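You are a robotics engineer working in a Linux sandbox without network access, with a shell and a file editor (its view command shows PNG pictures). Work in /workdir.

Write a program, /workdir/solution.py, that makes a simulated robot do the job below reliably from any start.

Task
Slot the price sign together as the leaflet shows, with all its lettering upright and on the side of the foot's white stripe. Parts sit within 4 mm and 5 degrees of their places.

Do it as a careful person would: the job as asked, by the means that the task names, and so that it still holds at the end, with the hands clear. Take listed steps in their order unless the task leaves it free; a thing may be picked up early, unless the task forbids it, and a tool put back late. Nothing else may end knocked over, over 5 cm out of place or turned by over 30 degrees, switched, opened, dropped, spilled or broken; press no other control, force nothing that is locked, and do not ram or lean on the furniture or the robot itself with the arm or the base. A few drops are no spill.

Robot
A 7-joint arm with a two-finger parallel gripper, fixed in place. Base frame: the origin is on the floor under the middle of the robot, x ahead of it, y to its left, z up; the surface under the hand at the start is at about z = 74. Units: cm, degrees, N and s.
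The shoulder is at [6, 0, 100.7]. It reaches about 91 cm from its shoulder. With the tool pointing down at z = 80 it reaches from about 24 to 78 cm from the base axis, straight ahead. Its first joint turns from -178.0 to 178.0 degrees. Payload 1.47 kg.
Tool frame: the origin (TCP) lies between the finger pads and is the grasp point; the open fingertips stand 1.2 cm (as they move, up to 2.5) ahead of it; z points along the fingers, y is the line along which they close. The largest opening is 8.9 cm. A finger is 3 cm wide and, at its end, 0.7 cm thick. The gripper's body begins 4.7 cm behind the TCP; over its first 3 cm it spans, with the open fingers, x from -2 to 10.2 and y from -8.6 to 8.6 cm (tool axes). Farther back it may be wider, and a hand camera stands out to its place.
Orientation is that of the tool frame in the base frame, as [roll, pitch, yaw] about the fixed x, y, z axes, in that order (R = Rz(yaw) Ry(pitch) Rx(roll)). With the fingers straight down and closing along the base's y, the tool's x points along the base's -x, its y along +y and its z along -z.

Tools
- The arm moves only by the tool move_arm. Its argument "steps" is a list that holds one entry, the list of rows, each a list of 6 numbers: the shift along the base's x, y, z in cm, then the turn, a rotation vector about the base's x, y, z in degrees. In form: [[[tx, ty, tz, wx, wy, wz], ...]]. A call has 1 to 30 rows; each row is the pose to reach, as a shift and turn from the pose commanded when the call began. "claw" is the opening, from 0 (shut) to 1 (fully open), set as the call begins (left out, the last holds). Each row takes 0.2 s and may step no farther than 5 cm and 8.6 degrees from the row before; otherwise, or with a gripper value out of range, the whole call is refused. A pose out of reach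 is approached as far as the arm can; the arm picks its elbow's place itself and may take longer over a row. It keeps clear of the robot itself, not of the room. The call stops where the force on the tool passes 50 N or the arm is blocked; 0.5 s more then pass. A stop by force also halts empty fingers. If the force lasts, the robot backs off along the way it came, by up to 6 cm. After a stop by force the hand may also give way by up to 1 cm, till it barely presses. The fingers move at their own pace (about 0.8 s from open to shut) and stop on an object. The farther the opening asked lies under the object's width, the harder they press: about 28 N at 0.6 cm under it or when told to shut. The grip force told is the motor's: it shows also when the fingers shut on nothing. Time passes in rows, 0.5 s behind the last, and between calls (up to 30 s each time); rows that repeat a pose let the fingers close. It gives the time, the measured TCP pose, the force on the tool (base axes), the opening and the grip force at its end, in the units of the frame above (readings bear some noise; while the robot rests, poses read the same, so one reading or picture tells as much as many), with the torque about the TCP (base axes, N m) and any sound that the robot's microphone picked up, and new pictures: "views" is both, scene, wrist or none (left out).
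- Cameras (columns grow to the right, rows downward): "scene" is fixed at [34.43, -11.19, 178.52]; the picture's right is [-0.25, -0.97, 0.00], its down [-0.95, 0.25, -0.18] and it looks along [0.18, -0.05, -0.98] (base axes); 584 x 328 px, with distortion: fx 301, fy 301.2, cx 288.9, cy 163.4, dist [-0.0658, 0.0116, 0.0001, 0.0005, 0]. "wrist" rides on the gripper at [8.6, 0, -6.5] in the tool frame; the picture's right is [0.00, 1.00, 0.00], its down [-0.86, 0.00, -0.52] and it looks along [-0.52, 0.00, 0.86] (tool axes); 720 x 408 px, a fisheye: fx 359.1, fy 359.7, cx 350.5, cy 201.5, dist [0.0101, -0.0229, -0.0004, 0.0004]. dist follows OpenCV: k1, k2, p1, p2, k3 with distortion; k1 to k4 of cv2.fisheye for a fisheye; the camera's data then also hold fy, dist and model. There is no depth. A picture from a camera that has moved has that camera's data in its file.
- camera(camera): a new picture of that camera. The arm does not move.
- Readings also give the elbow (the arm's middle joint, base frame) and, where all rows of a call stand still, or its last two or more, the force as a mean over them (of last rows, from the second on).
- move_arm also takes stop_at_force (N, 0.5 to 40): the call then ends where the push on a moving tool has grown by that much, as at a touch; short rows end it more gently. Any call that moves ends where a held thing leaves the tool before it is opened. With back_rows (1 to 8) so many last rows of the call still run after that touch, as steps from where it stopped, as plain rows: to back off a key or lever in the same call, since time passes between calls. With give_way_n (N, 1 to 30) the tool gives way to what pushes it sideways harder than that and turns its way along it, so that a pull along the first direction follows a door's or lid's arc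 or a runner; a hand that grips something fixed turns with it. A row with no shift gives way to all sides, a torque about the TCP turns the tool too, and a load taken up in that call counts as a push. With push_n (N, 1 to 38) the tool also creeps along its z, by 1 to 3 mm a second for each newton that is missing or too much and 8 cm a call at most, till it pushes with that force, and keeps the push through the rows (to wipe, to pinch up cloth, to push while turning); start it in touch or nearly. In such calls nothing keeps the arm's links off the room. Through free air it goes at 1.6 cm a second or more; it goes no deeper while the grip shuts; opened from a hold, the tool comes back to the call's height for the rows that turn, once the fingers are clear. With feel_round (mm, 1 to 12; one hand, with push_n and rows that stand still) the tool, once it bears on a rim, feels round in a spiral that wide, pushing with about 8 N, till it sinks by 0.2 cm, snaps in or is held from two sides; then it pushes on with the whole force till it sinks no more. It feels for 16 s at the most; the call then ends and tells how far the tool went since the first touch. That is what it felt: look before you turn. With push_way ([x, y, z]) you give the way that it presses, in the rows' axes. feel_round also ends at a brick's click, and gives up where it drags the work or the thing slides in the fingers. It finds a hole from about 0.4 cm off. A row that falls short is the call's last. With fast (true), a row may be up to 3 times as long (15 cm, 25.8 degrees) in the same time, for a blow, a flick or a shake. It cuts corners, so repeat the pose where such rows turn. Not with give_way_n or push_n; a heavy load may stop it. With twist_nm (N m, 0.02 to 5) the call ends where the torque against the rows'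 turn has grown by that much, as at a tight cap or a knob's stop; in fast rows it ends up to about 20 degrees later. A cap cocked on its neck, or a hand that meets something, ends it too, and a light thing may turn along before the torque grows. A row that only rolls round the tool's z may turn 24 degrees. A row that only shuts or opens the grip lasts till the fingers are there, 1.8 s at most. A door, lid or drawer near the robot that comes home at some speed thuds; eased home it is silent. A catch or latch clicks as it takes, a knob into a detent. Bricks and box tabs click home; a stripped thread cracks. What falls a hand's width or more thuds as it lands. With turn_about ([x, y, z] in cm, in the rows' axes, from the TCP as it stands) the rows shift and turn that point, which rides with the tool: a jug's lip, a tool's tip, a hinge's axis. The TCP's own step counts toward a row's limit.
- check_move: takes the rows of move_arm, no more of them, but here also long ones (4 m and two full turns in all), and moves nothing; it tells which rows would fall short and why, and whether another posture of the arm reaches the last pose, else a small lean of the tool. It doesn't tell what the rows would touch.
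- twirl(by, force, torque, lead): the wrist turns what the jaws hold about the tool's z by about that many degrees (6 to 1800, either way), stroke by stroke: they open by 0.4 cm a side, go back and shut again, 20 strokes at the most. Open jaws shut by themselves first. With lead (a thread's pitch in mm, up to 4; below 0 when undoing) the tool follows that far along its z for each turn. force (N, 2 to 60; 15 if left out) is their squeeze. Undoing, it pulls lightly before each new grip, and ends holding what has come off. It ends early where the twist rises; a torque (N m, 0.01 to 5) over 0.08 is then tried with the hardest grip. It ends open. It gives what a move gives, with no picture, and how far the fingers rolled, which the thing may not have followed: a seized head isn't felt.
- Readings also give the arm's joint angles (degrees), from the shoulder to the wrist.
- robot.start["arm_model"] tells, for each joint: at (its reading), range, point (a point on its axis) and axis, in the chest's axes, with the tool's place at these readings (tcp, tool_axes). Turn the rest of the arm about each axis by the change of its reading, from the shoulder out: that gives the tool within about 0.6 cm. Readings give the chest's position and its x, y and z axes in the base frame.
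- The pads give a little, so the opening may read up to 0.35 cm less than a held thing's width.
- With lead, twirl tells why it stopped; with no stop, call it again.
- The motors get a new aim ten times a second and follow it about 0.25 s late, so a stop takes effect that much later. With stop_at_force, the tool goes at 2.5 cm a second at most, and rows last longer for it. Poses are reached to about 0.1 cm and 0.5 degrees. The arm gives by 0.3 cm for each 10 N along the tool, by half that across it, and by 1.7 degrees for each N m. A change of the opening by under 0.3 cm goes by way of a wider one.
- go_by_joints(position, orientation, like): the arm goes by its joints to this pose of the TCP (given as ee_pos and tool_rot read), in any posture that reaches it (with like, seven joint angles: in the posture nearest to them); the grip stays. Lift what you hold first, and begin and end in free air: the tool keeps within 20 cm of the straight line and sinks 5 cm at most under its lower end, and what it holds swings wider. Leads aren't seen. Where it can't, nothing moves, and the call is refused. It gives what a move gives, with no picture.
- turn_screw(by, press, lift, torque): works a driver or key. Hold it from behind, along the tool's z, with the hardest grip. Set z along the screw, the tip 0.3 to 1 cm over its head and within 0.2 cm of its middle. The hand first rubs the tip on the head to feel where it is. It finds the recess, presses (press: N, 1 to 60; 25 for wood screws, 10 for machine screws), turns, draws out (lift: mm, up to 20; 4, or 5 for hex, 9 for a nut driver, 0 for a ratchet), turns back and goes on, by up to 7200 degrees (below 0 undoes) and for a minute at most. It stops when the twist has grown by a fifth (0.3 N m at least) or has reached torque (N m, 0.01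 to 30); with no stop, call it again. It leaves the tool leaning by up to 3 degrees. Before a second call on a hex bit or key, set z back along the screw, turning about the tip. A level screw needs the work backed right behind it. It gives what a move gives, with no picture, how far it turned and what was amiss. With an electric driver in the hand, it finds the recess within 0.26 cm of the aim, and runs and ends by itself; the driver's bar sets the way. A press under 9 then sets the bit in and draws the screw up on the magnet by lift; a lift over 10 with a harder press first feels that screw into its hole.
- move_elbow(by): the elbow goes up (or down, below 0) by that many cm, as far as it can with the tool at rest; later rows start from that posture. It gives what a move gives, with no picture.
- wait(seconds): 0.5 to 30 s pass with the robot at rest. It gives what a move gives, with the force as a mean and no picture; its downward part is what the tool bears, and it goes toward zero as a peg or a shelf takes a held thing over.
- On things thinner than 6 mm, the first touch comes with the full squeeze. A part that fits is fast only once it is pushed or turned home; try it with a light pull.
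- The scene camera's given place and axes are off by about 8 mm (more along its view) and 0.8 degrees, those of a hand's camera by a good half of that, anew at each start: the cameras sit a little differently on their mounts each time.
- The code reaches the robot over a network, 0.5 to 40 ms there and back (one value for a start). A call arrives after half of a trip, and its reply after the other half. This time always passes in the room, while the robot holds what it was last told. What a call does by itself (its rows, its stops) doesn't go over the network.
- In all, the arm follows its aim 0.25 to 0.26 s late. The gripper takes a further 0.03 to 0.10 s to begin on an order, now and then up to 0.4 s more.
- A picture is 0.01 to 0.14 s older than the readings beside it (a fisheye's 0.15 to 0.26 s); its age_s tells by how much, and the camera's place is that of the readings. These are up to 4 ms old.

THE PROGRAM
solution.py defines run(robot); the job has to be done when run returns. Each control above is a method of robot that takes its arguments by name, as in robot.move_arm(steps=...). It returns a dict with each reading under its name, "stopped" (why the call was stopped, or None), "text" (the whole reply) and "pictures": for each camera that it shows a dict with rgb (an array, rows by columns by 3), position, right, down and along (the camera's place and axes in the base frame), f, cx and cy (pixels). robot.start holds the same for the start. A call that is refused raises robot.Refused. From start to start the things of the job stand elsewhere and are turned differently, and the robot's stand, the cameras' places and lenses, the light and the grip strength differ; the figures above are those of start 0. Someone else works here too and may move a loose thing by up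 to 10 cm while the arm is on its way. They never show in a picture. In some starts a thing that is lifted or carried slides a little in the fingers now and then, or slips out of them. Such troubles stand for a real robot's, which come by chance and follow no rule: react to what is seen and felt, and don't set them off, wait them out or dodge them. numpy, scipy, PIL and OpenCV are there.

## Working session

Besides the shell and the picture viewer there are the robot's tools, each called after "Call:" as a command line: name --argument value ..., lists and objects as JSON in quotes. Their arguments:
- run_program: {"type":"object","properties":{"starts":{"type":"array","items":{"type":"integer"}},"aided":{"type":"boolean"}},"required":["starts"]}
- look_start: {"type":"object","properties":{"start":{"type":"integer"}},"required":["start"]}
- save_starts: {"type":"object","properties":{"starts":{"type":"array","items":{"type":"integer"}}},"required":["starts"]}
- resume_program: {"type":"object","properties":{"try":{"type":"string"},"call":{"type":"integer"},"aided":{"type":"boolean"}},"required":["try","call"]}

Start 0 reads:
clock: 0.0
ee_pos: [39.69, -27.23, 106.4]
tool_rot: [-180.0, 0.0, -180.0]
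force: [0.4, -0.2, -0.3]
wrist_torque: [-0.01, 0.0, 0.0]
gripper_width: 8.88
finger_force: 0.2
joint angles: [-37.5, -9.0, -1.3, 110.7, -0.2, 78.3, 141.3]
elbow: [6.21, -0.49, 130.3]
chest position: [-0.01, -0.0, 100.68]
chest axes: [[1.0, 0.0, 0.0], [0.0, 1.0, 0.0], [0.0, 0.0, 1.0]]
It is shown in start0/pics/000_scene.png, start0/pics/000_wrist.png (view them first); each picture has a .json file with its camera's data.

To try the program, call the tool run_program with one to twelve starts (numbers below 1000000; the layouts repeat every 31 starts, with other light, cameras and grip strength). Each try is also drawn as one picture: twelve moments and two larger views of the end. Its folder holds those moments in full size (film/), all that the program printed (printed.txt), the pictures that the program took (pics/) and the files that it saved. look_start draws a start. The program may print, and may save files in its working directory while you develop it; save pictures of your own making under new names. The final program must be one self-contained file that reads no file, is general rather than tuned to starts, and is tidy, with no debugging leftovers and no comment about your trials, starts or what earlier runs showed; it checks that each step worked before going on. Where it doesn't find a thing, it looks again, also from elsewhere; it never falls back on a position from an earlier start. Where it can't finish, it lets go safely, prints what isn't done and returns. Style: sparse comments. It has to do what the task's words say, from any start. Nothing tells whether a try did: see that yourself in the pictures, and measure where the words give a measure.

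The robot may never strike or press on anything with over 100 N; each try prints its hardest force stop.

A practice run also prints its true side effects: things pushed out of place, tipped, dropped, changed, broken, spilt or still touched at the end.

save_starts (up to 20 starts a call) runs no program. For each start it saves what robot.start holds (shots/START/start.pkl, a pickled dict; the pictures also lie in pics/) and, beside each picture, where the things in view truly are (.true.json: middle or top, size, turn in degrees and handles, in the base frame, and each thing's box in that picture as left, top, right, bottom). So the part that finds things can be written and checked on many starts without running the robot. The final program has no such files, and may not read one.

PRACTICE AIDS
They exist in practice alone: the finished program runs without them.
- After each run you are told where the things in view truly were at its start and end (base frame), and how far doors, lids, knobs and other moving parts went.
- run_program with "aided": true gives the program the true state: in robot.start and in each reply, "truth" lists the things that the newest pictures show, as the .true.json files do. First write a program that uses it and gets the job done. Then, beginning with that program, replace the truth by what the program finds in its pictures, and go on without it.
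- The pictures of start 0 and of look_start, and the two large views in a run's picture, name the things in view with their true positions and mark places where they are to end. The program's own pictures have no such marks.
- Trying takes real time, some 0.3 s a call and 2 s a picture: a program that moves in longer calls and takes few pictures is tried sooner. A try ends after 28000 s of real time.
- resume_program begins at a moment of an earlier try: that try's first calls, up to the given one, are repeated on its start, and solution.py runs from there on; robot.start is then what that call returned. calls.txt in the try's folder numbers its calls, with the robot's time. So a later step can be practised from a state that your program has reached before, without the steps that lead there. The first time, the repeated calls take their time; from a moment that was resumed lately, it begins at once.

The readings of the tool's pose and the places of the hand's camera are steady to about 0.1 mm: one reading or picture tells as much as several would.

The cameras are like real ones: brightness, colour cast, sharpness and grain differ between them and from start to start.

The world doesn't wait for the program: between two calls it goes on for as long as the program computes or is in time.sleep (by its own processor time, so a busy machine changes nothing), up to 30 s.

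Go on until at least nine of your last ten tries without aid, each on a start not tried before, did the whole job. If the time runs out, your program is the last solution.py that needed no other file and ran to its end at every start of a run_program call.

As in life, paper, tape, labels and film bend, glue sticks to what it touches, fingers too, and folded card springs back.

```bash
cd /workdir; ls -laR . | head -50; cat start0/pics/*.json; nproc; free -g; python3 -V
```

```text
.:
total 16
drwxr-xr-x  4 agent agent 4096 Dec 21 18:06 .
drwxr-xr-x 22 root  root  4096 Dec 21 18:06 ..
drwxr-xr-x  2 agent agent 4096 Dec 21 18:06 pics
drwxr-xr-x  3 agent agent 4096 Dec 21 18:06 start0

./pics:
total 8
drwxr-xr-x 2 agent agent 4096 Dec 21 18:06 .
drwxr-xr-x 4 agent agent 4096 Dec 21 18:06 ..

./start0:
total 12
drwxr-xr-x 3 agent agent 4096 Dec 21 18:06 .
drwxr-xr-x 4 agent agent 4096 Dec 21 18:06 ..
drwxr-xr-x 2 agent agent 4096 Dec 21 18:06 pics

./start0/pics:
total 664
drwxr-xr-x 2 agent agent   4096 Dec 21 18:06 .
drwxr-xr-x 3 agent agent   4096 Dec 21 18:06 ..
-rw-r--r-- 1 agent agent    275 Jan  1  1970 000_scene.json
-rw-r--r-- 1 agent agent 283671 Jan  1  1970 000_scene.png
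-rw-r--r-- 1 agent agent    272 Jan  1  1970 000_wrist.json
-rw-r--r-- 1 agent agent 376470 Jan  1  1970 000_wrist.png
{"position": [34.43, -11.19, 178.52], "right": [-0.2502, -0.9682, 0.0], "down": [-0.9519, 0.246, -0.1827], "along": [0.1769, -0.0457, -0.9832], "f": 301.0, "cx": 288.9, "cy": 163.4, "fy": 301.2, "dist": [-0.0658, 0.0116, 0.0001, 0.0005, 0], "model": "radial", "age_s": 0.026}{"position": [31.18, -27.24, 113.04], "right": [0.0009, 1.0, -0.0019], "down": [0.8561, 0.0002, 0.5168], "along": [0.5168, -0.0021, -0.8561], "f": 359.1, "cx": 350.5, "cy": 201.5, "fy": 359.7, "dist": [0.0101, -0.0229, -0.0004, 0.0004], "model": "fisheye", "age_s": 0.215}2
               total        used        free      shared  buff/cache   available
Mem:               3           0           3           0           0           3
Swap:              0           0           0
Python 3.13.15
```

View /workdir/start0/pics/000_scene.png

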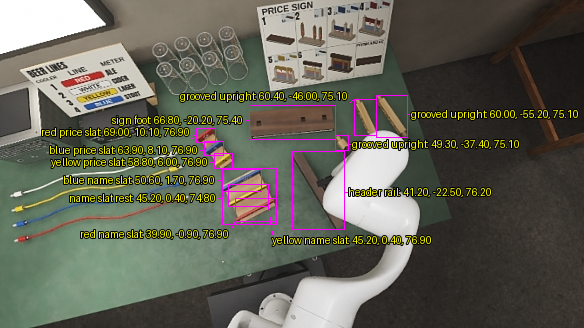

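View /workdir/start0/pics/000_wrist.png

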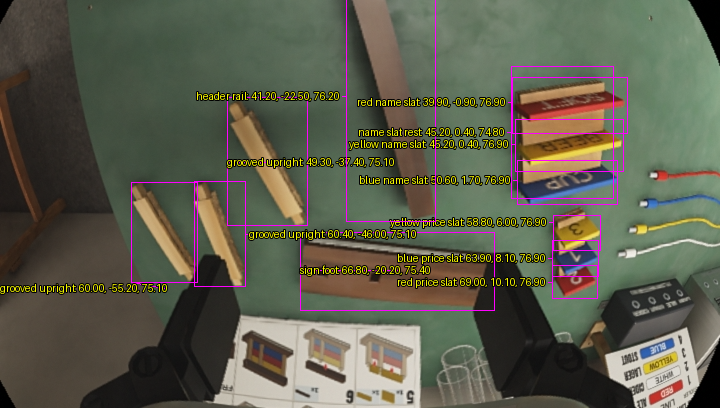

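Call:
save_starts --starts '[0,1,2,3,4,5,6,7,8,9,10,11,12,13,14,15]'

```text
shots/0: start.pkl, pics/000_scene.true.json, pics/000_wrist.true.json
shots/1: start.pkl, pics/000_scene.true.json, pics/000_wrist.true.json
shots/2: start.pkl, pics/000_scene.true.json, pics/000_wrist.true.json
shots/3: start.pkl, pics/000_scene.true.json, pics/000_wrist.true.json
shots/4: start.pkl, pics/000_scene.true.json, pics/000_wrist.true.json
shots/5: start.pkl, pics/000_scene.true.json, pics/000_wrist.true.json
shots/6: start.pkl, pics/000_scene.true.json, pics/000_wrist.true.json
shots/7: start.pkl, pics/000_scene.true.json, pics/000_wrist.true.json
shots/8: start.pkl, pics/000_scene.true.json, pics/000_wrist.true.json
shots/9: start.pkl, pics/000_scene.true.json, pics/000_wrist.true.json
shots/10: start.pkl, pics/000_scene.true.json, pics/000_wrist.true.json
shots/11: start.pkl, pics/000_scene.true.json, pics/000_wrist.true.json
shots/12: start.pkl, pics/000_scene.true.json, pics/000_wrist.true.json
shots/13: start.pkl, pics/000_scene.true.json, pics/000_wrist.true.json
shots/14: start.pkl, pics/000_scene.true.json, pics/000_wrist.true.json
shots/15: start.pkl, pics/000_scene.true.json, pics/000_wrist.true.json
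```

Call:
look_start --start 1

```text
clock: 0.0
ee_pos: [45.08, -10.52, 104.24]
tool_rot: [-180.0, 0.0, -179.9]
force: [-0.3, 0.0, 0.4]
wrist_torque: [-0.01, 0.02, 0.0]
gripper_width: 8.88
finger_force: 0.0
joint angles: [-99.3, -43.9, 60.9, 116.8, 37.3, 88.7, 132.0]
elbow: [13.44, 17.43, 123.6]
chest position: [0.01, 0.0, 100.7]
chest axes: [[1.0, 0.0004, 0.0], [-0.0004, 1.0, 0.0], [0.0, 0.0, 1.0]]
pictures: runs/002_start1/pics/000_scene.png, runs/002_start1/pics/000_wrist.png
```

```bash
cd /workdir; ls -R shots/0; cat shots/0/pics/000_scene.true.json; echo; cat shots/0/pics/000_wrist.true.json; python3 -c "
import pickle
d=pickle.load(open('shots/0/start.pkl','rb'))
for k,v in d.items():
    if k!='pictures': print(k,':',v)
print({k:{kk:(vv if kk!='rgb' else vv.shape) for kk,vv in v.items()} for k,v in d['pictures'].items()})
"; pip list 2>/dev/null
```

```text
shots/0:
pics
start.pkl

shots/0/pics:
000_scene.json
000_scene.png
000_scene.true.json
000_wrist.json
000_wrist.png
000_wrist.true.json
{"time_s": 0.0, "things": [{"name": "sign foot", "centre": [66.8, -20.2, 75.4], "size": [29.0, 9.0, 2.8], "yaw": -99.0, "tilt": 0, "foot_top_z": [74.0, 76.8], "box": [249, 105, 335, 139]}, {"name": "grooved upright", "centre": [49.3, -37.4, 75.1], "size": [2.4, 2.2, 17.8], "yaw": -68.0, "tilt": 90, "foot_top_z": [74.0, 76.2], "box": [335, 135, 348, 150]}, {"name": "grooved upright", "centre": [60.4, -46.0, 75.1], "size": [2.4, 2.2, 17.8], "yaw": -83.0, "tilt": 90, "foot_top_z": [74.0, 76.2], "box": [354, 99, 376, 135]}, {"name": "grooved upright", "centre": [60.0, -55.2, 75.1], "size": [2.4, 2.2, 17.8], "yaw": -74.0, "tilt": 90, "foot_top_z": [74.0, 76.2], "box": [376, 95, 407, 137]}, {"name": "blue name slat", "centre": [50.6, 1.7, 76.9], "size": [14.1, 0.8, 4.6], "yaw":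 -77.0, "tilt": 0, "foot_top_z": [74.6, 79.2], "box": [221, 169, 261, 191]}, {"name": "red name slat", "centre": [39.9, -0.9, 76.9], "size": [14.1, 0.8, 4.6], "yaw": -77.0, "tilt": 0, "foot_top_z": [74.6, 79.2], "box": [235, 198, 276, 221]}, {"name": "yellow name slat", "centre": [45.2, 0.4, 76.9], "size": [14.1, 0.8, 4.6], "yaw": -77.0, "tilt": 0, "foot_top_z": [74.6, 79.2], "box": [228, 184, 268, 206]}, {"name": "blue price slat", "centre": [63.9, 8.1, 76.9], "size": [6.1, 0.8, 4.6], "yaw": -68.0, "tilt": 0, "foot_top_z": [74.6, 79.2], "box": [204, 141, 223, 155]}, {"name": "red price slat", "centre": [69.0, 10.1, 76.9], "size": [6.1, 0.8, 4.6], "yaw": -68.0, "tilt": 0, "foot_top_z": [74.6, 79.2], "box": [196, 128, 215, 142]}, {"name": "yellow price slat", "centre": [58.8, 6.0, 76.9], "size": [6.1, 0.8, 4.6], "yaw": -68.0, "tilt": 0, "foot_top_z": [74.6, 79.2], "box": [214, 153, 232, 168]}, {"name": "header rail", "centre": [41.2, -22.5, 76.2], "size": [28.0, 3.0, 4.5], "yaw": 16.0, "tilt": 0, "foot_top_z": [74.0, 78.5], "box": [292, 151, 344, 229]}, {"name": "name slat rest", "centre": [45.2, 0.4, 74.8], "size": [12.9, 14.4, 1.6], "yaw": -77.0, "tilt": 0, "foot_top_z": [74.0, 75.6], "box": [222, 168, 276, 224]}]}
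{"time_s": 0.0, "things": [{"name": "sign foot", "centre": [66.8, -20.2, 75.4], "size": [29.0, 9.0, 2.8], "yaw": -99.0, "tilt": 0, "foot_top_z": [74.0, 76.8], "box": [300, 232, 494, 310]}, {"name": "grooved upright", "centre": [49.3, -37.4, 75.1], "size": [2.4, 2.2, 17.8], "yaw": -68.0, "tilt": 90, "foot_top_z": [74.0, 76.2], "box": [227, 97, 307, 225]}, {"name": "grooved upright", "centre": [60.4, -46.0, 75.1], "size": [2.4, 2.2, 17.8], "yaw": -83.0, "tilt": 90, "foot_top_z": [74.0, 76.2], "box": [194, 181, 245, 286]}, {"name": "grooved upright", "centre": [60.0, -55.2, 75.1], "size": [2.4, 2.2, 17.8], "yaw": -74.0, "tilt": 90, "foot_top_z": [74.0, 76.2], "box": [131, 182, 197, 282]}, {"name": "blue name slat", "centre": [50.6, 1.7, 76.9], "size": [14.1, 0.8, 4.6], "yaw": -77.0, "tilt": 0, "foot_top_z": [74.6, 79.2], "box": [517, 160, 617, 204]}, {"name": "red name slat", "centre": [39.9, -0.9, 76.9], "size": [14.1, 0.8, 4.6], "yaw": -77.0, "tilt": 0, "foot_top_z": [74.6, 79.2], "box": [512, 77, 627, 133]}, {"name": "yellow name slat", "centre": [45.2, 0.4, 76.9], "size": [14.1, 0.8, 4.6], "yaw": -77.0, "tilt": 0, "foot_top_z": [74.6, 79.2], "box": [515, 119, 623, 171]}, {"name": "blue price slat", "centre": [63.9, 8.1, 76.9], "size": [6.1, 0.8, 4.6], "yaw": -68.0, "tilt": 0, "foot_top_z": [74.6, 79.2], "box": [552, 240, 598, 276]}, {"name": "red price slat", "centre": [69.0, 10.1, 76.9], "size": [6.1, 0.8, 4.6], "yaw": -68.0, "tilt": 0, "foot_top_z": [74.6, 79.2], "box": [552, 265, 597, 298]}, {"name": "yellow price slat", "centre": [58.8, 6.0, 76.9], "size": [6.1, 0.8, 4.6], "yaw": -68.0, "tilt": 0, "foot_top_z": [74.6, 79.2], "box": [553, 215, 600, 250]}, {"name": "header rail", "centre": [41.2, -22.5, 76.2], "size": [28.0, 3.0, 4.5], "yaw": 16.0, "tilt": 0, "foot_top_z":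 [74.0, 78.5], "box": [346, -29, 435, 221]}, {"name": "name slat rest", "centre": [45.2, 0.4, 74.8], "size": [12.9, 14.4, 1.6], "yaw": -77.0, "tilt": 0, "foot_top_z": [74.0, 75.6], "box": [511, 66, 613, 198]}]}stopped : None
text : clock: 0.0
ee_pos: [39.69, -27.23, 106.4]
tool_rot: [-180.0, 0.0, -180.0]
force: [0.4, -0.2, -0.3]
wrist_torque: [-0.01, 0.0, 0.0]
gripper_width: 8.88
finger_force: 0.2
joint angles: [-37.5, -9.0, -1.3, 110.7, -0.2, 78.3, 141.3]
elbow: [6.21, -0.49, 130.3]
chest position: [-0.01, -0.0, 100.68]
chest axes: [[1.0, 0.0, 0.0], [0.0, 1.0, 0.0], [0.0, 0.0, 1.0]]
clock : 0.0
ee_pos : [39.69, -27.23, 106.4]
tool_rot : [-180.0, 0.0, -180.0]
force : [0.4, -0.2, -0.3]
wrist_torque : [-0.01, 0.0, 0.0]
gripper_width : 8.88
finger_force : 0.2
joint angles : [-37.5, -9.0, -1.3, 110.7, -0.2, 78.3, 141.3]
elbow : [6.21, -0.49, 130.3]
chest position : [-0.01, -0.0, 100.68]
chest axes : [[1.0, 0.0, 0.0], [0.0, 1.0, 0.0], [0.0, 0.0, 1.0]]
arm_model : {'at': [-37.48, -9.01, -1.32, 110.75, -0.21, 78.27, 141.26], 'range': [[-175.0, 175.0], [-116.0, 118.0], [-175.0, 175.0], [-3.0, 181.0], [-175.0, 175.0], [-95.0, 178.0], [-175.0, 175.0]], 'point': [[6.0, 0.0, 0.0], [6.0, 0.0, 0.0], [2.36, 2.79, 28.94], [6.4, -0.46, 29.76], [33.76, -22.45, 30.38], [33.76, -22.45, 30.38], [39.69, -27.21, 20.68]], 'axis': [[0.0, 0.0, 1.0], [0.6084, 0.7936, 0.0], [-0.1244, 0.0953, 0.9876], [0.6264, 0.7795, 0.0036], [0.7637, -0.6127, -0.2034], [0.6258, 0.78, 0.0], [0.0, 0.0, -1.0]], 'slides': [False, False, False, False, False, False, False], 'tcp': [39.69, -27.21, 5.7], 'tool_axes': [[-1.0, 0.0, 0.0], [0.0, 1.0, 0.0], [0.0, 0.0, -1.0]]}
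{'scene': {'position': array([ 34.43, -11.19, 178.52]), 'right': array([-0.2502, -0.9682,  0.    ]), 'down': array([-0.9519,  0.246 , -0.1827]), 'along': array([ 0.1769, -0.0457, -0.9832]), 'f': 301.0, 'cx': 288.9, 'cy': 163.4, 'fy': 301.2, 'dist': array([-0.0658,  0.0116,  0.0001,  0.0005,  0.    ]), 'model': 'radial', 'age_s': 0.026, 'rgb': (328, 584, 3)}, 'wrist': {'position': array([ 31.18, -27.24, 113.04]), 'right': array([ 9.0e-04,  1.0e+00, -1.9e-03]), 'down': array([8.561e-01, 2.000e-04, 5.168e-01]), 'along': array([ 0.5168, -0.0021, -0.8561]), 'f': 359.1, 'cx': 350.5, 'cy': 201.5, 'fy': 359.7, 'dist': array([ 0.0101, -0.0229, -0.0004,  0.0004]), 'model': 'fisheye', 'age_s': 0.215, 'rgb': (408, 720, 3)}}
```

View /workdir/runs/002_start1/pics/000_scene.png

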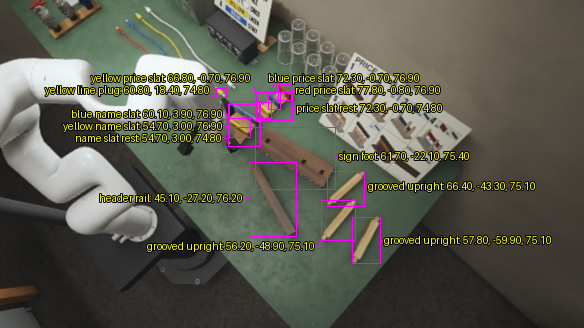

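View /workdir/runs/002_start1/pics/000_wrist.png

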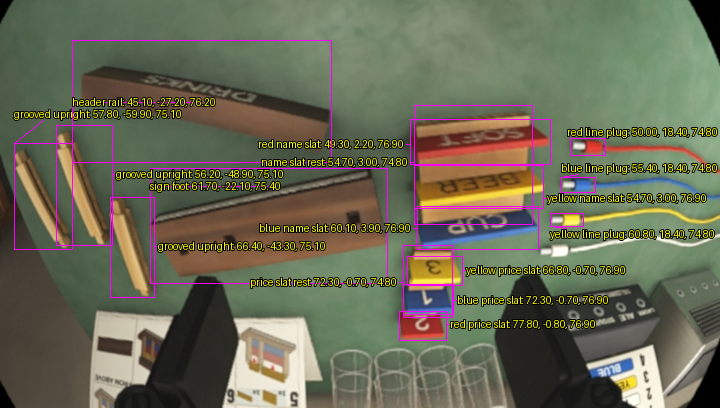

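Call:
save_starts --starts '[16,17,18,19,20,21,22,23,24,25,26,27,28,29,30]'

```text
shots/16: start.pkl, pics/000_scene.true.json, pics/000_wrist.true.json
shots/17: start.pkl, pics/000_scene.true.json, pics/000_wrist.true.json
shots/18: start.pkl, pics/000_scene.true.json, pics/000_wrist.true.json
shots/19: start.pkl, pics/000_scene.true.json, pics/000_wrist.true.json
shots/20: start.pkl, pics/000_scene.true.json, pics/000_wrist.true.json
shots/21: start.pkl, pics/000_scene.true.json, pics/000_wrist.true.json
shots/22: start.pkl, pics/000_scene.true.json, pics/000_wrist.true.json
shots/23: start.pkl, pics/000_scene.true.json, pics/000_wrist.true.json
shots/24: start.pkl, pics/000_scene.true.json, pics/000_wrist.true.json
shots/25: start.pkl, pics/000_scene.true.json, pics/000_wrist.true.json
shots/26: start.pkl, pics/000_scene.true.json, pics/000_wrist.true.json
shots/27: start.pkl, pics/000_scene.true.json, pics/000_wrist.true.json
shots/28: start.pkl, pics/000_scene.true.json, pics/000_wrist.true.json
shots/29: start.pkl, pics/000_scene.true.json, pics/000_wrist.true.json
shots/30: start.pkl, pics/000_scene.true.json, pics/000_wrist.true.json
```

```bash
cd /workdir; mkdir -p v; python3 -c "
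import cv2,numpy as np
for name,rng in (('a',range(0,12)),('b',range(12,24)),('c',range(24,31))):
    ims=[cv2.imread(f'shots/{i}/pics/000_scene.png') for i in rng]
    for im,i in zip(ims,rng): cv2.putText(im,str(i),(5,25),0,0.9,(0,255,255),2)
    ims=[cv2.resize(im,(584,328)) for im in ims]
    while len(ims)%3: ims.append(ims[0]*0)
    cv2.imwrite(f'v/sc_{name}.png',np.vstack([np.hstack(ims[i:i+3]) for i in range(0,len(ims),3)]))
"; python3 -c "import numpy,scipy,cv2,PIL;print(numpy.__version__,scipy.__version__,cv2.__version__,PIL.__version__)"; python3 -c "import matplotlib" ; python3 -c "import mujoco"; which gcc g++ cc
```

```text
2.3.5 1.16.1 4.12.0 12.3.0Traceback (most recent call last):
  File "<string>", line 1, in <module>
    import matplotlib
ModuleNotFoundError: No module named 'matplotlib'
which: no gcc in (/usr/local/sbin:/usr/local/bin:/usr/sbin:/usr/bin:/sbin:/bin)
which: no g++ in (/usr/local/sbin:/usr/local/bin:/usr/sbin:/usr/bin:/sbin:/bin)
which: no cc in (/usr/local/sbin:/usr/local/bin:/usr/sbin:/usr/bin:/sbin:/bin)
```

View /workdir/v/sc_a.png

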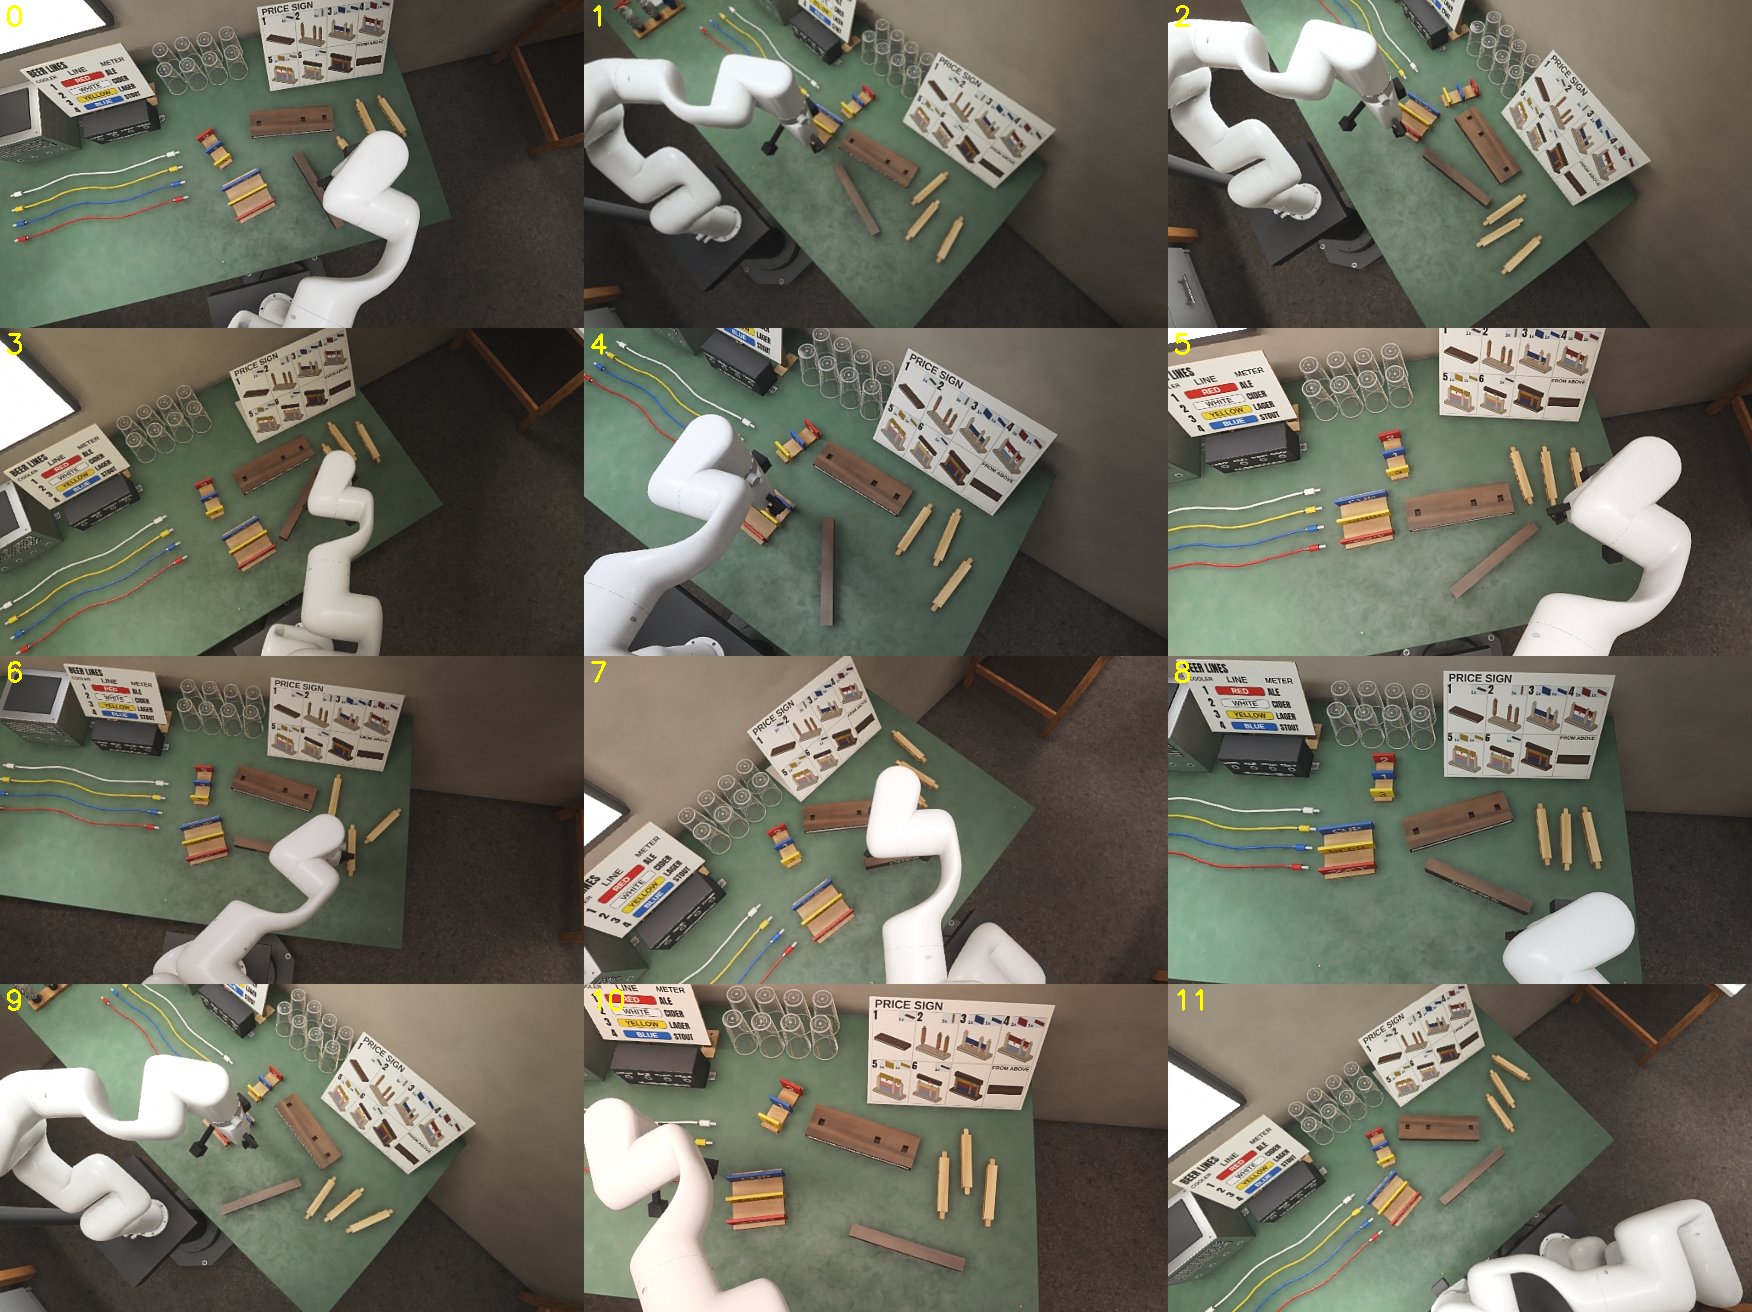

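```bash
cd /workdir; python3 -c "
import json,pickle
for i in range(31):
    T={}
    for c in ('scene','wrist'):
        for t in json.load(open(f'shots/{i}/pics/000_{c}.true.json'))['things']:
            T[(t['name'],tuple(t['centre']))]=t
    d=pickle.load(open(f'shots/{i}/start.pkl','rb'))
    print(i,d['ee_pos'],d['joint angles'],d['chest position'])
    s=''
    for k in sorted(T):
        t=T[k]
        if any(w in k[0] for w in ('foot','upright','header','rest','leaflet')):
            s+=f\" {k[0][:7]}:{t['centre'][0]:.0f},{t['centre'][1]:.0f},{t['centre'][2]:.1f}/{t['yaw']:.0f}\"
    print('   ',s)
names={}
for i in range(31):
    for c in ('scene','wrist'):
        for t in json.load(open(f'shots/{i}/pics/000_{c}.true.json'))['things']:
            names.setdefault(t['name'],set()).add(tuple(t['size']))
print(names)
"
```

```text
0 [39.69, -27.23, 106.4] [-37.5, -9.0, -1.3, 110.7, -0.2, 78.3, 141.3] [-0.01, -0.0, 100.68]
     grooved:49,-37,75.1/-68 grooved:60,-55,75.1/-74 grooved:60,-46,75.1/-83 header :41,-22,76.2/16 name sl:45,0,74.8/-77 sign fo:67,-20,75.4/-99
1 [45.08, -10.52, 104.24] [-99.3, -43.9, 60.9, 116.8, 37.3, 88.7, 132.0] [0.01, 0.0, 100.7]
     grooved:56,-49,75.1/-87 grooved:58,-60,75.1/-77 grooved:66,-43,75.1/-95 header :45,-27,76.2/-105 name sl:55,3,74.8/-81 price s:72,-1,74.8/-91 sign fo:62,-22,75.4/-77
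2 [45.78, -7.03, 106.48] [-95.5, -44.2, 59.4, 113.4, 36.9, 92.4, 136.8] [0.0, -0.01, 100.69]
     grooved:56,-46,75.1/-95 grooved:58,-56,75.1/-83 grooved:62,-41,75.1/-90 header :55,-23,76.2/106 name sl:55,4,74.8/-70 price s:74,3,74.8/-102 sign fo:71,-19,75.4/89
3 [37.67, -25.28, 99.87] [-40.4, -13.4, 1.6, 125.8, 0.4, 67.6, 141.0] [-0.01, 0.02, 100.7]
     grooved:52,-40,75.1/-86 grooved:53,-55,75.1/-96 grooved:58,-47,75.1/-89 header :46,-22,76.2/-58 name sl:43,1,74.8/-89 sign fo:63,-21,75.4/-91
4 [46.19, 3.08, 101.44] [53.1, -20.2, -42.6, 123.7, -14.2, 72.1, -163.3] [-0.01, -0.01, 100.69]
     grooved:58,-43,75.1/-97 grooved:66,-27,75.1/-92 grooved:69,-36,75.1/-83 header :43,-14,76.2/-146 name sl:46,12,74.8/-94 price s:69,16,74.8/-104 sign fo:70,-7,75.4/-89
5 [41.69, -33.38, 105.23] [-47.6, 1.8, 4.6, 100.9, -0.1, 77.4, 137.0] [0.01, 0.01, 100.71]
     grooved:56,-47,75.1/-94 grooved:58,-39,75.1/-95 grooved:60,-31,75.1/-86 header :38,-18,76.2/118 sign fo:54,-12,75.4/-90
6 [40.23, -22.89, 108.39] [-41.1, -13.0, 6.4, 111.4, 1.4, 81.6, 144.9] [-0.01, 0.0, 100.71]
     grooved:50,-36,75.1/-87 grooved:60,-46,75.1/-130 grooved:68,-28,75.1/-95 header :47,-10,76.2/-95 sign fo:69,-7,75.4/-100
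7 [46.08, -4.64, 101.36] [-94.2, -50.5, 63.0, 120.6, 43.5, 88.7, 135.8] [-0.0, -0.0, 100.7]
     grooved:57,-30,75.1/-98 grooved:59,-36,75.1/-84 grooved:69,-44,75.1/-96 header :43,-12,76.2/-126 name sl:50,19,74.8/-100 price s:74,13,74.8/-107 sign fo:67,-8,75.4/-131
8 [32.72, -25.53, 101.51] [-45.6, -20.9, 1.6, 129.8, 0.6, 71.1, 135.7] [-0.01, -0.02, 100.71]
     grooved:62,-37,75.1/-92 grooved:63,-44,75.1/-82 grooved:63,-31,75.1/-85 header :47,-14,76.2/-111 sign fo:65,-8,75.4/-69
9 [45.26, -9.79, 107.58] [-99.6, -43.2, 59.0, 111.4, 36.0, 93.6, 133.4] [0.02, 0.02, 100.71]
     grooved:52,-38,75.1/-83 grooved:55,-45,75.1/-98 grooved:57,-55,75.1/-114 header :38,-23,76.2/154 name sl:49,5,74.8/-94 price s:68,5,74.8/-91 sign fo:66,-18,75.4/-101
10 [48.13, 9.2, 99.39] [95.1, -32.2, -69.5, 119.7, -31.1, 75.1, -142.3] [-0.01, 0.0, 100.68]
     grooved:53,-57,75.1/-94 grooved:54,-45,75.1/-90 grooved:61,-51,75.1/-88 header :38,-37,76.2/-103 name sl:47,1,74.8/-79 sign fo:65,-24,75.4/-104
11 [22.78, 31.87, 100.53] [63.5, -22.6, -1.1, 132.8, -0.4, 69.8, -117.4] [0.01, 0.0, 100.7]
     grooved:56,-18,75.1/-98 grooved:62,-26,75.1/-102 grooved:67,-34,75.1/-76 header :44,5,76.2/-89 name sl:56,31,74.8/-80 sign fo:66,3,75.4/49
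12 [38.31, -15.03, 108.03] [-31.6, -23.8, 5.2, 121.4, 2.1, 82.3, 152.9] [-0.0, -0.0, 100.71]
     grooved:59,-30,75.1/-92 grooved:60,-36,75.1/-93 grooved:66,-44,75.1/-105 header :40,-5,76.2/2 sign fo:66,-10,75.4/105
13 [44.29, -20.41, 100.42] [-45.9, -8.5, 16.8, 119.6, 2.6, 68.5, 149.7] [0.01, 0.0, 100.7]
     grooved:53,-52,75.1/-83 grooved:57,-44,75.1/-80 grooved:64,-37,75.1/-97 header :37,-18,76.2/50 name sl:51,8,74.8/-92 sign fo:61,-18,75.4/92
14 [45.83, 24.75, 107.63] [31.2, -2.0, 0.7, 101.2, 0.0, 80.7, -148.2] [-0.0, -0.0, 100.69]
     grooved:59,-36,75.1/-96 grooved:64,-30,75.1/-84 grooved:66,-46,75.1/-105 header :57,-15,76.2/-174 name sl:56,17,74.8/-100 sign fo:54,-0,75.4/2
15 [46.15, -3.69, 99.14] [81.0, 61.9, -116.1, 122.3, 52.6, 94.4, 130.5] [-0.02, 0.0, 100.7]
     grooved:53,-27,75.1/-82 grooved:61,-45,75.1/-113 grooved:61,-36,75.1/-81 header :50,-7,76.2/119 name sl:57,20,74.8/-86 price s:76,14,74.8/-90 sign fo:72,-7,75.4/88
16 [41.6, 12.46, 101.9] [70.7, -28.0, -42.7, 127.2, -19.2, 75.0, -143.3] [-0.01, 0.01, 100.71]
     grooved:48,-52,75.1/-98 grooved:54,-45,75.1/-89 grooved:65,-40,75.1/-89 header :48,-22,76.2/-80 name sl:45,2,74.8/-62 sign fo:70,-20,75.4/70
17 [41.55, -22.52, 107.46] [-42.6, -11.4, 9.1, 111.3, 1.8, 80.0, 146.0] [-0.0, 0.0, 100.69]
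     grooved:57,-47,75.1/-89 grooved:58,-38,75.1/-81 grooved:60,-53,75.1/-84 header :38,-28,76.2/61 name sl:44,-1,74.8/-98 sign fo:60,-17,75.4/-89
18 [29.99, -28.2, 98.83] [-49.1, -20.0, -0.4, 133.4, -0.2, 66.6, 130.5] [-0.01, -0.0, 100.7]
     grooved:47,-34,75.1/-57 grooved:53,-44,75.1/-84 grooved:65,-52,75.1/-74 header :41,-16,76.2/162 sign fo:67,-21,75.4/-77
19 [45.84, 22.39, 101.25] [29.9, -3.9, -0.5, 113.8, -0.1, 70.1, -150.7] [-0.01, -0.01, 100.69]
     grooved:53,-27,75.1/-74 grooved:55,-36,75.1/-98 grooved:62,-44,75.1/-103 header :44,-12,76.2/-3 name sl:52,16,74.8/-53 sign fo:72,-8,75.4/76
20 [47.65, 5.39, 105.0] [89.5, -35.7, -63.0, 113.6, -31.5, 85.3, -145.5] [0.01, 0.0, 100.7]
     grooved:50,-37,75.1/-119 grooved:51,-54,75.1/-99 grooved:61,-47,75.1/-93 header :41,-23,76.2/24 name sl:52,-1,74.8/-89 sign fo:68,-19,75.4/-80
21 [23.69, -35.9, 102.97] [-64.0, -15.2, 0.1, 122.4, 0.1, 72.8, 116.1] [0.02, -0.01, 100.7]
     grooved:60,-47,75.1/-89 grooved:66,-40,75.1/-88 grooved:67,-52,75.1/-84 header :48,-26,76.2/41 sign fo:74,-18,75.4/-94
22 [41.49, -2.14, 102.89] [74.1, -52.3, -53.1, 126.9, -39.3, 90.8, -145.7] [0.0, -0.01, 100.69]
     grooved:54,-38,75.1/-66 grooved:56,-47,75.1/-89 grooved:59,-55,75.1/-105 header :75,-17,76.2/-80 name sl:47,1,74.8/-97 price s:75,4,74.8/-80 sign fo:54,-20,75.4/14
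23 [45.45, 8.82, 105.09] [93.4, -40.0, -59.6, 116.1, -33.7, 87.4, -137.5] [-0.02, 0.0, 100.71]
     grooved:50,-48,75.1/-62 grooved:58,-56,75.1/-89 grooved:60,-37,75.1/-100 header :37,-22,76.2/-93 name sl:57,-0,74.8/-92 sign fo:64,-19,75.4/-167
24 [27.07, -27.59, 104.77] [-52.1, -25.8, -0.4, 128.4, -0.2, 77.4, 127.5] [0.0, -0.01, 100.68]
     grooved:53,-42,75.1/-89 grooved:53,-29,75.1/-120 grooved:57,-50,75.1/-72 header :41,-13,76.2/154 sign fo:68,-18,75.4/-87
25 [46.15, -26.86, 99.27] [-28.0, 1.7, -5.9, 110.7, 0.2, 67.6, 146.1] [-0.0, 0.0, 100.71]
     grooved:59,-56,75.1/-94 grooved:59,-47,75.1/-93 grooved:60,-40,75.1/-104 header :40,-27,76.2/71 name sl:53,8,74.8/-96 sign fo:62,-22,75.4/144
26 [24.41, -31.5, 109.5] [-59.0, -21.7, -0.6, 117.5, -0.2, 84.3, 120.5] [-0.02, -0.0, 100.7]
     grooved:55,-54,75.1/-94 grooved:58,-40,75.1/-96 grooved:64,-46,75.1/-93 header :44,-24,76.2/-145 sign fo:67,-20,75.4/-101
27 [39.97, -1.58, 105.23] [72.8, -52.8, -48.8, 125.7, -36.9, 94.3, -145.0] [-0.0, -0.01, 100.69]
     grooved:60,-35,75.1/-54 grooved:66,-7,75.1/-64 grooved:68,-20,75.1/-111 header :37,7,76.2/100 sign fo:63,6,75.4/4
28 [44.96, 27.16, 104.37] [34.4, -0.9, 0.5, 105.3, 0.0, 75.6, -145.1] [-0.0, 0.0, 100.7]
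     grooved:52,-43,75.1/-93 grooved:58,-37,75.1/-86 grooved:59,-28,75.1/-86 header :42,-23,76.2/-83 name sl:48,15,74.8/-85 sign fo:62,-8,75.4/94
29 [41.13, -21.01, 104.31] [-39.0, -13.7, 7.2, 118.6, 1.8, 75.0, 147.6] [0.01, 0.0, 100.69]
     grooved:51,-64,75.1/-93 grooved:51,-49,75.1/-106 grooved:62,-56,75.1/-84 header :41,-16,76.2/-178 name sl:52,-2,74.8/-97 price s:70,-15,74.8/-72 sign fo:60,-31,75.4/171
30 [37.21, -27.57, 108.26] [-35.7, -12.2, -5.1, 110.8, -1.1, 81.3, 139.5] [-0.0, 0.02, 100.69]
     grooved:55,-48,75.1/-105 grooved:60,-41,75.1/-88 grooved:62,-31,75.1/-112 header :42,9,76.2/-90 sign fo:56,-18,75.4/179
{'sign foot': {(29.0, 9.0, 2.8)}, 'grooved upright': {(2.4, 2.2, 17.8)}, 'blue name slat': {(14.1, 0.8, 4.6)}, 'red name slat': {(14.1, 0.8, 4.6)}, 'yellow name slat': {(14.1, 0.8, 4.6)}, 'blue price slat': {(6.1, 0.8, 4.6)}, 'red price slat': {(6.1, 0.8, 4.6)}, 'yellow price slat': {(6.1, 0.8, 4.6)}, 'header rail': {(28.0, 3.0, 4.5)}, 'name slat rest': {(12.9, 14.4, 1.6)}, 'price slat rest': {(4.9, 14.4, 1.6)}, 'red line plug': {(1.6, 1.6, 5.3)}, 'blue line plug': {(1.6, 1.6, 5.3)}, 'yellow line plug': {(1.6, 1.6, 5.3)}, 'white line plug': {(1.6, 1.6, 5.3)}}
```

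View /workdir/v/sc_b.png

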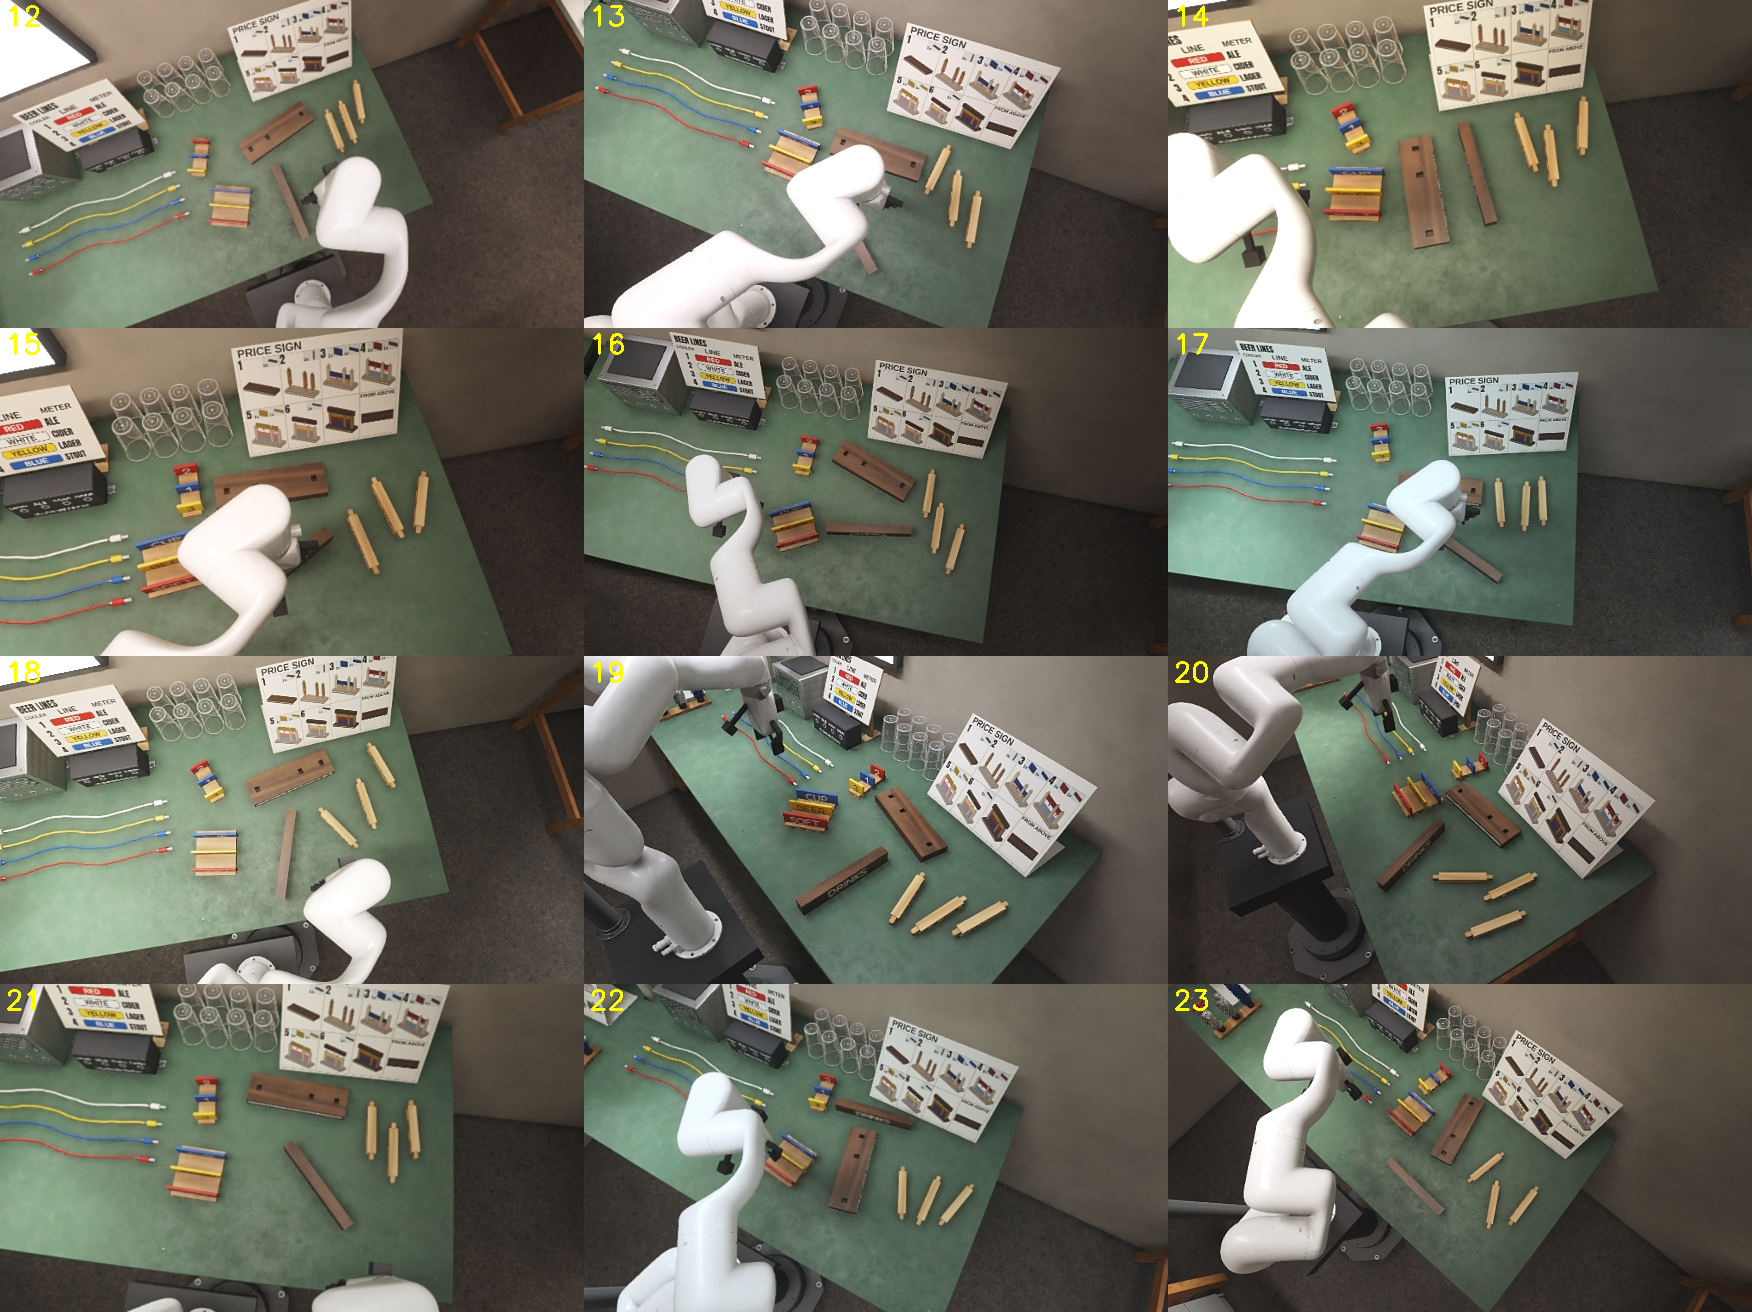

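```bash
cd /workdir; mkdir -p dev; cat > dev/base.py <<'EOF'
import numpy as np, pickle
from scipy.spatial.transform import Rotation as Rot
def rz(a): return Rot.from_euler('z',a,degrees=True).as_matrix()
def ry(a): return Rot.from_euler('y',a,degrees=True).as_matrix()
def rx(a): return Rot.from_euler('x',a,degrees=True).as_matrix()
DOWN=np.diag([-1.,1,-1])
class Arm:
    def __init__(s,robot):
        s.r=robot; s.last=robot.start
        s.p=np.array(robot.start['ee_pos'],float); s.R=Rot.from_euler('xyz',robot.start['tool_rot'],degrees=True).as_matrix()
    def go(s,p,R=None,step=4.,turn=8.,**kw):
        R=s.R if R is None else R
        p=np.array(p,float)
        d=p-s.p; w=Rot.from_matrix(R@s.R.T).as_rotvec(degrees=True)
        n=max(1,int(np.ceil(max(np.linalg.norm(d)/step,np.linalg.norm(w)/turn))))
        if n>30:
            s.go(s.p+d/2,Rot.from_rotvec(w/2,degrees=True).as_matrix()@s.R,step,turn)
            return s.go(p,R,step,turn,**kw)
        rows=[list(map(float,np.r_[d,w]*(i+1)/n)) for i in range(n)]
        s.last=s.r.move_arm(steps=[rows],**kw)
        s.p,s.R=p,R
        print('go',p.round(2),'->',s.last['ee_pos'],s.last['tool_rot'],s.last['joint angles'],s.last['force'],s.last['stopped'],s.last['clock'])
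        return s.last
    def look(s,target,dist,yaw=0,pitch=0):
        R=rz(yaw)@ry(pitch)@DOWN
        al=R@np.array([-.52,0,.86]); al/=np.linalg.norm(al)
        c=np.array(target)-al*dist
        s.go(c-R@np.array([8.6,0,-6.5]),R)
        return s.r.camera(camera='wrist')
EOF
cat dev/base.py > solution.py; cat >> solution.py <<'EOF'
def run(robot):
    a=Arm(robot)
    print(robot.start.get('truth'))
    r=a.look([84,-22,86],30,0,-15); print(r['text']); print(r.keys())
    a.look([84,-31,88],21,0,-15)
    a.look([84,-14,88],21,0,-15)
    a.go([60,-20,100],DOWN)
    a.look([66.8,-20.2,76],25,0,0)
    a.look([66.8,-20.2,76],22,0,25)
    a.go([55,-30,100],DOWN)
    a.look([49.3,-37.4,75],18,0,10)
    a.look([49.3,-37.4,75],18,70,0)
    a.look([49.3,-37.4,75],18,-70,0)
    a.look([41.2,-22.5,76],24,-74,0)
    a.look([41.2,-22.5,76],24,90,0)
    a.look([45.2,0.4,76],22,13,0)
    a.look([45.2,0.4,76],22,100,0)
    a.look([63.9,8.1,76],20,22,0)
    r=robot.camera(camera='scene')
EOF
```

```text
(no output)
```

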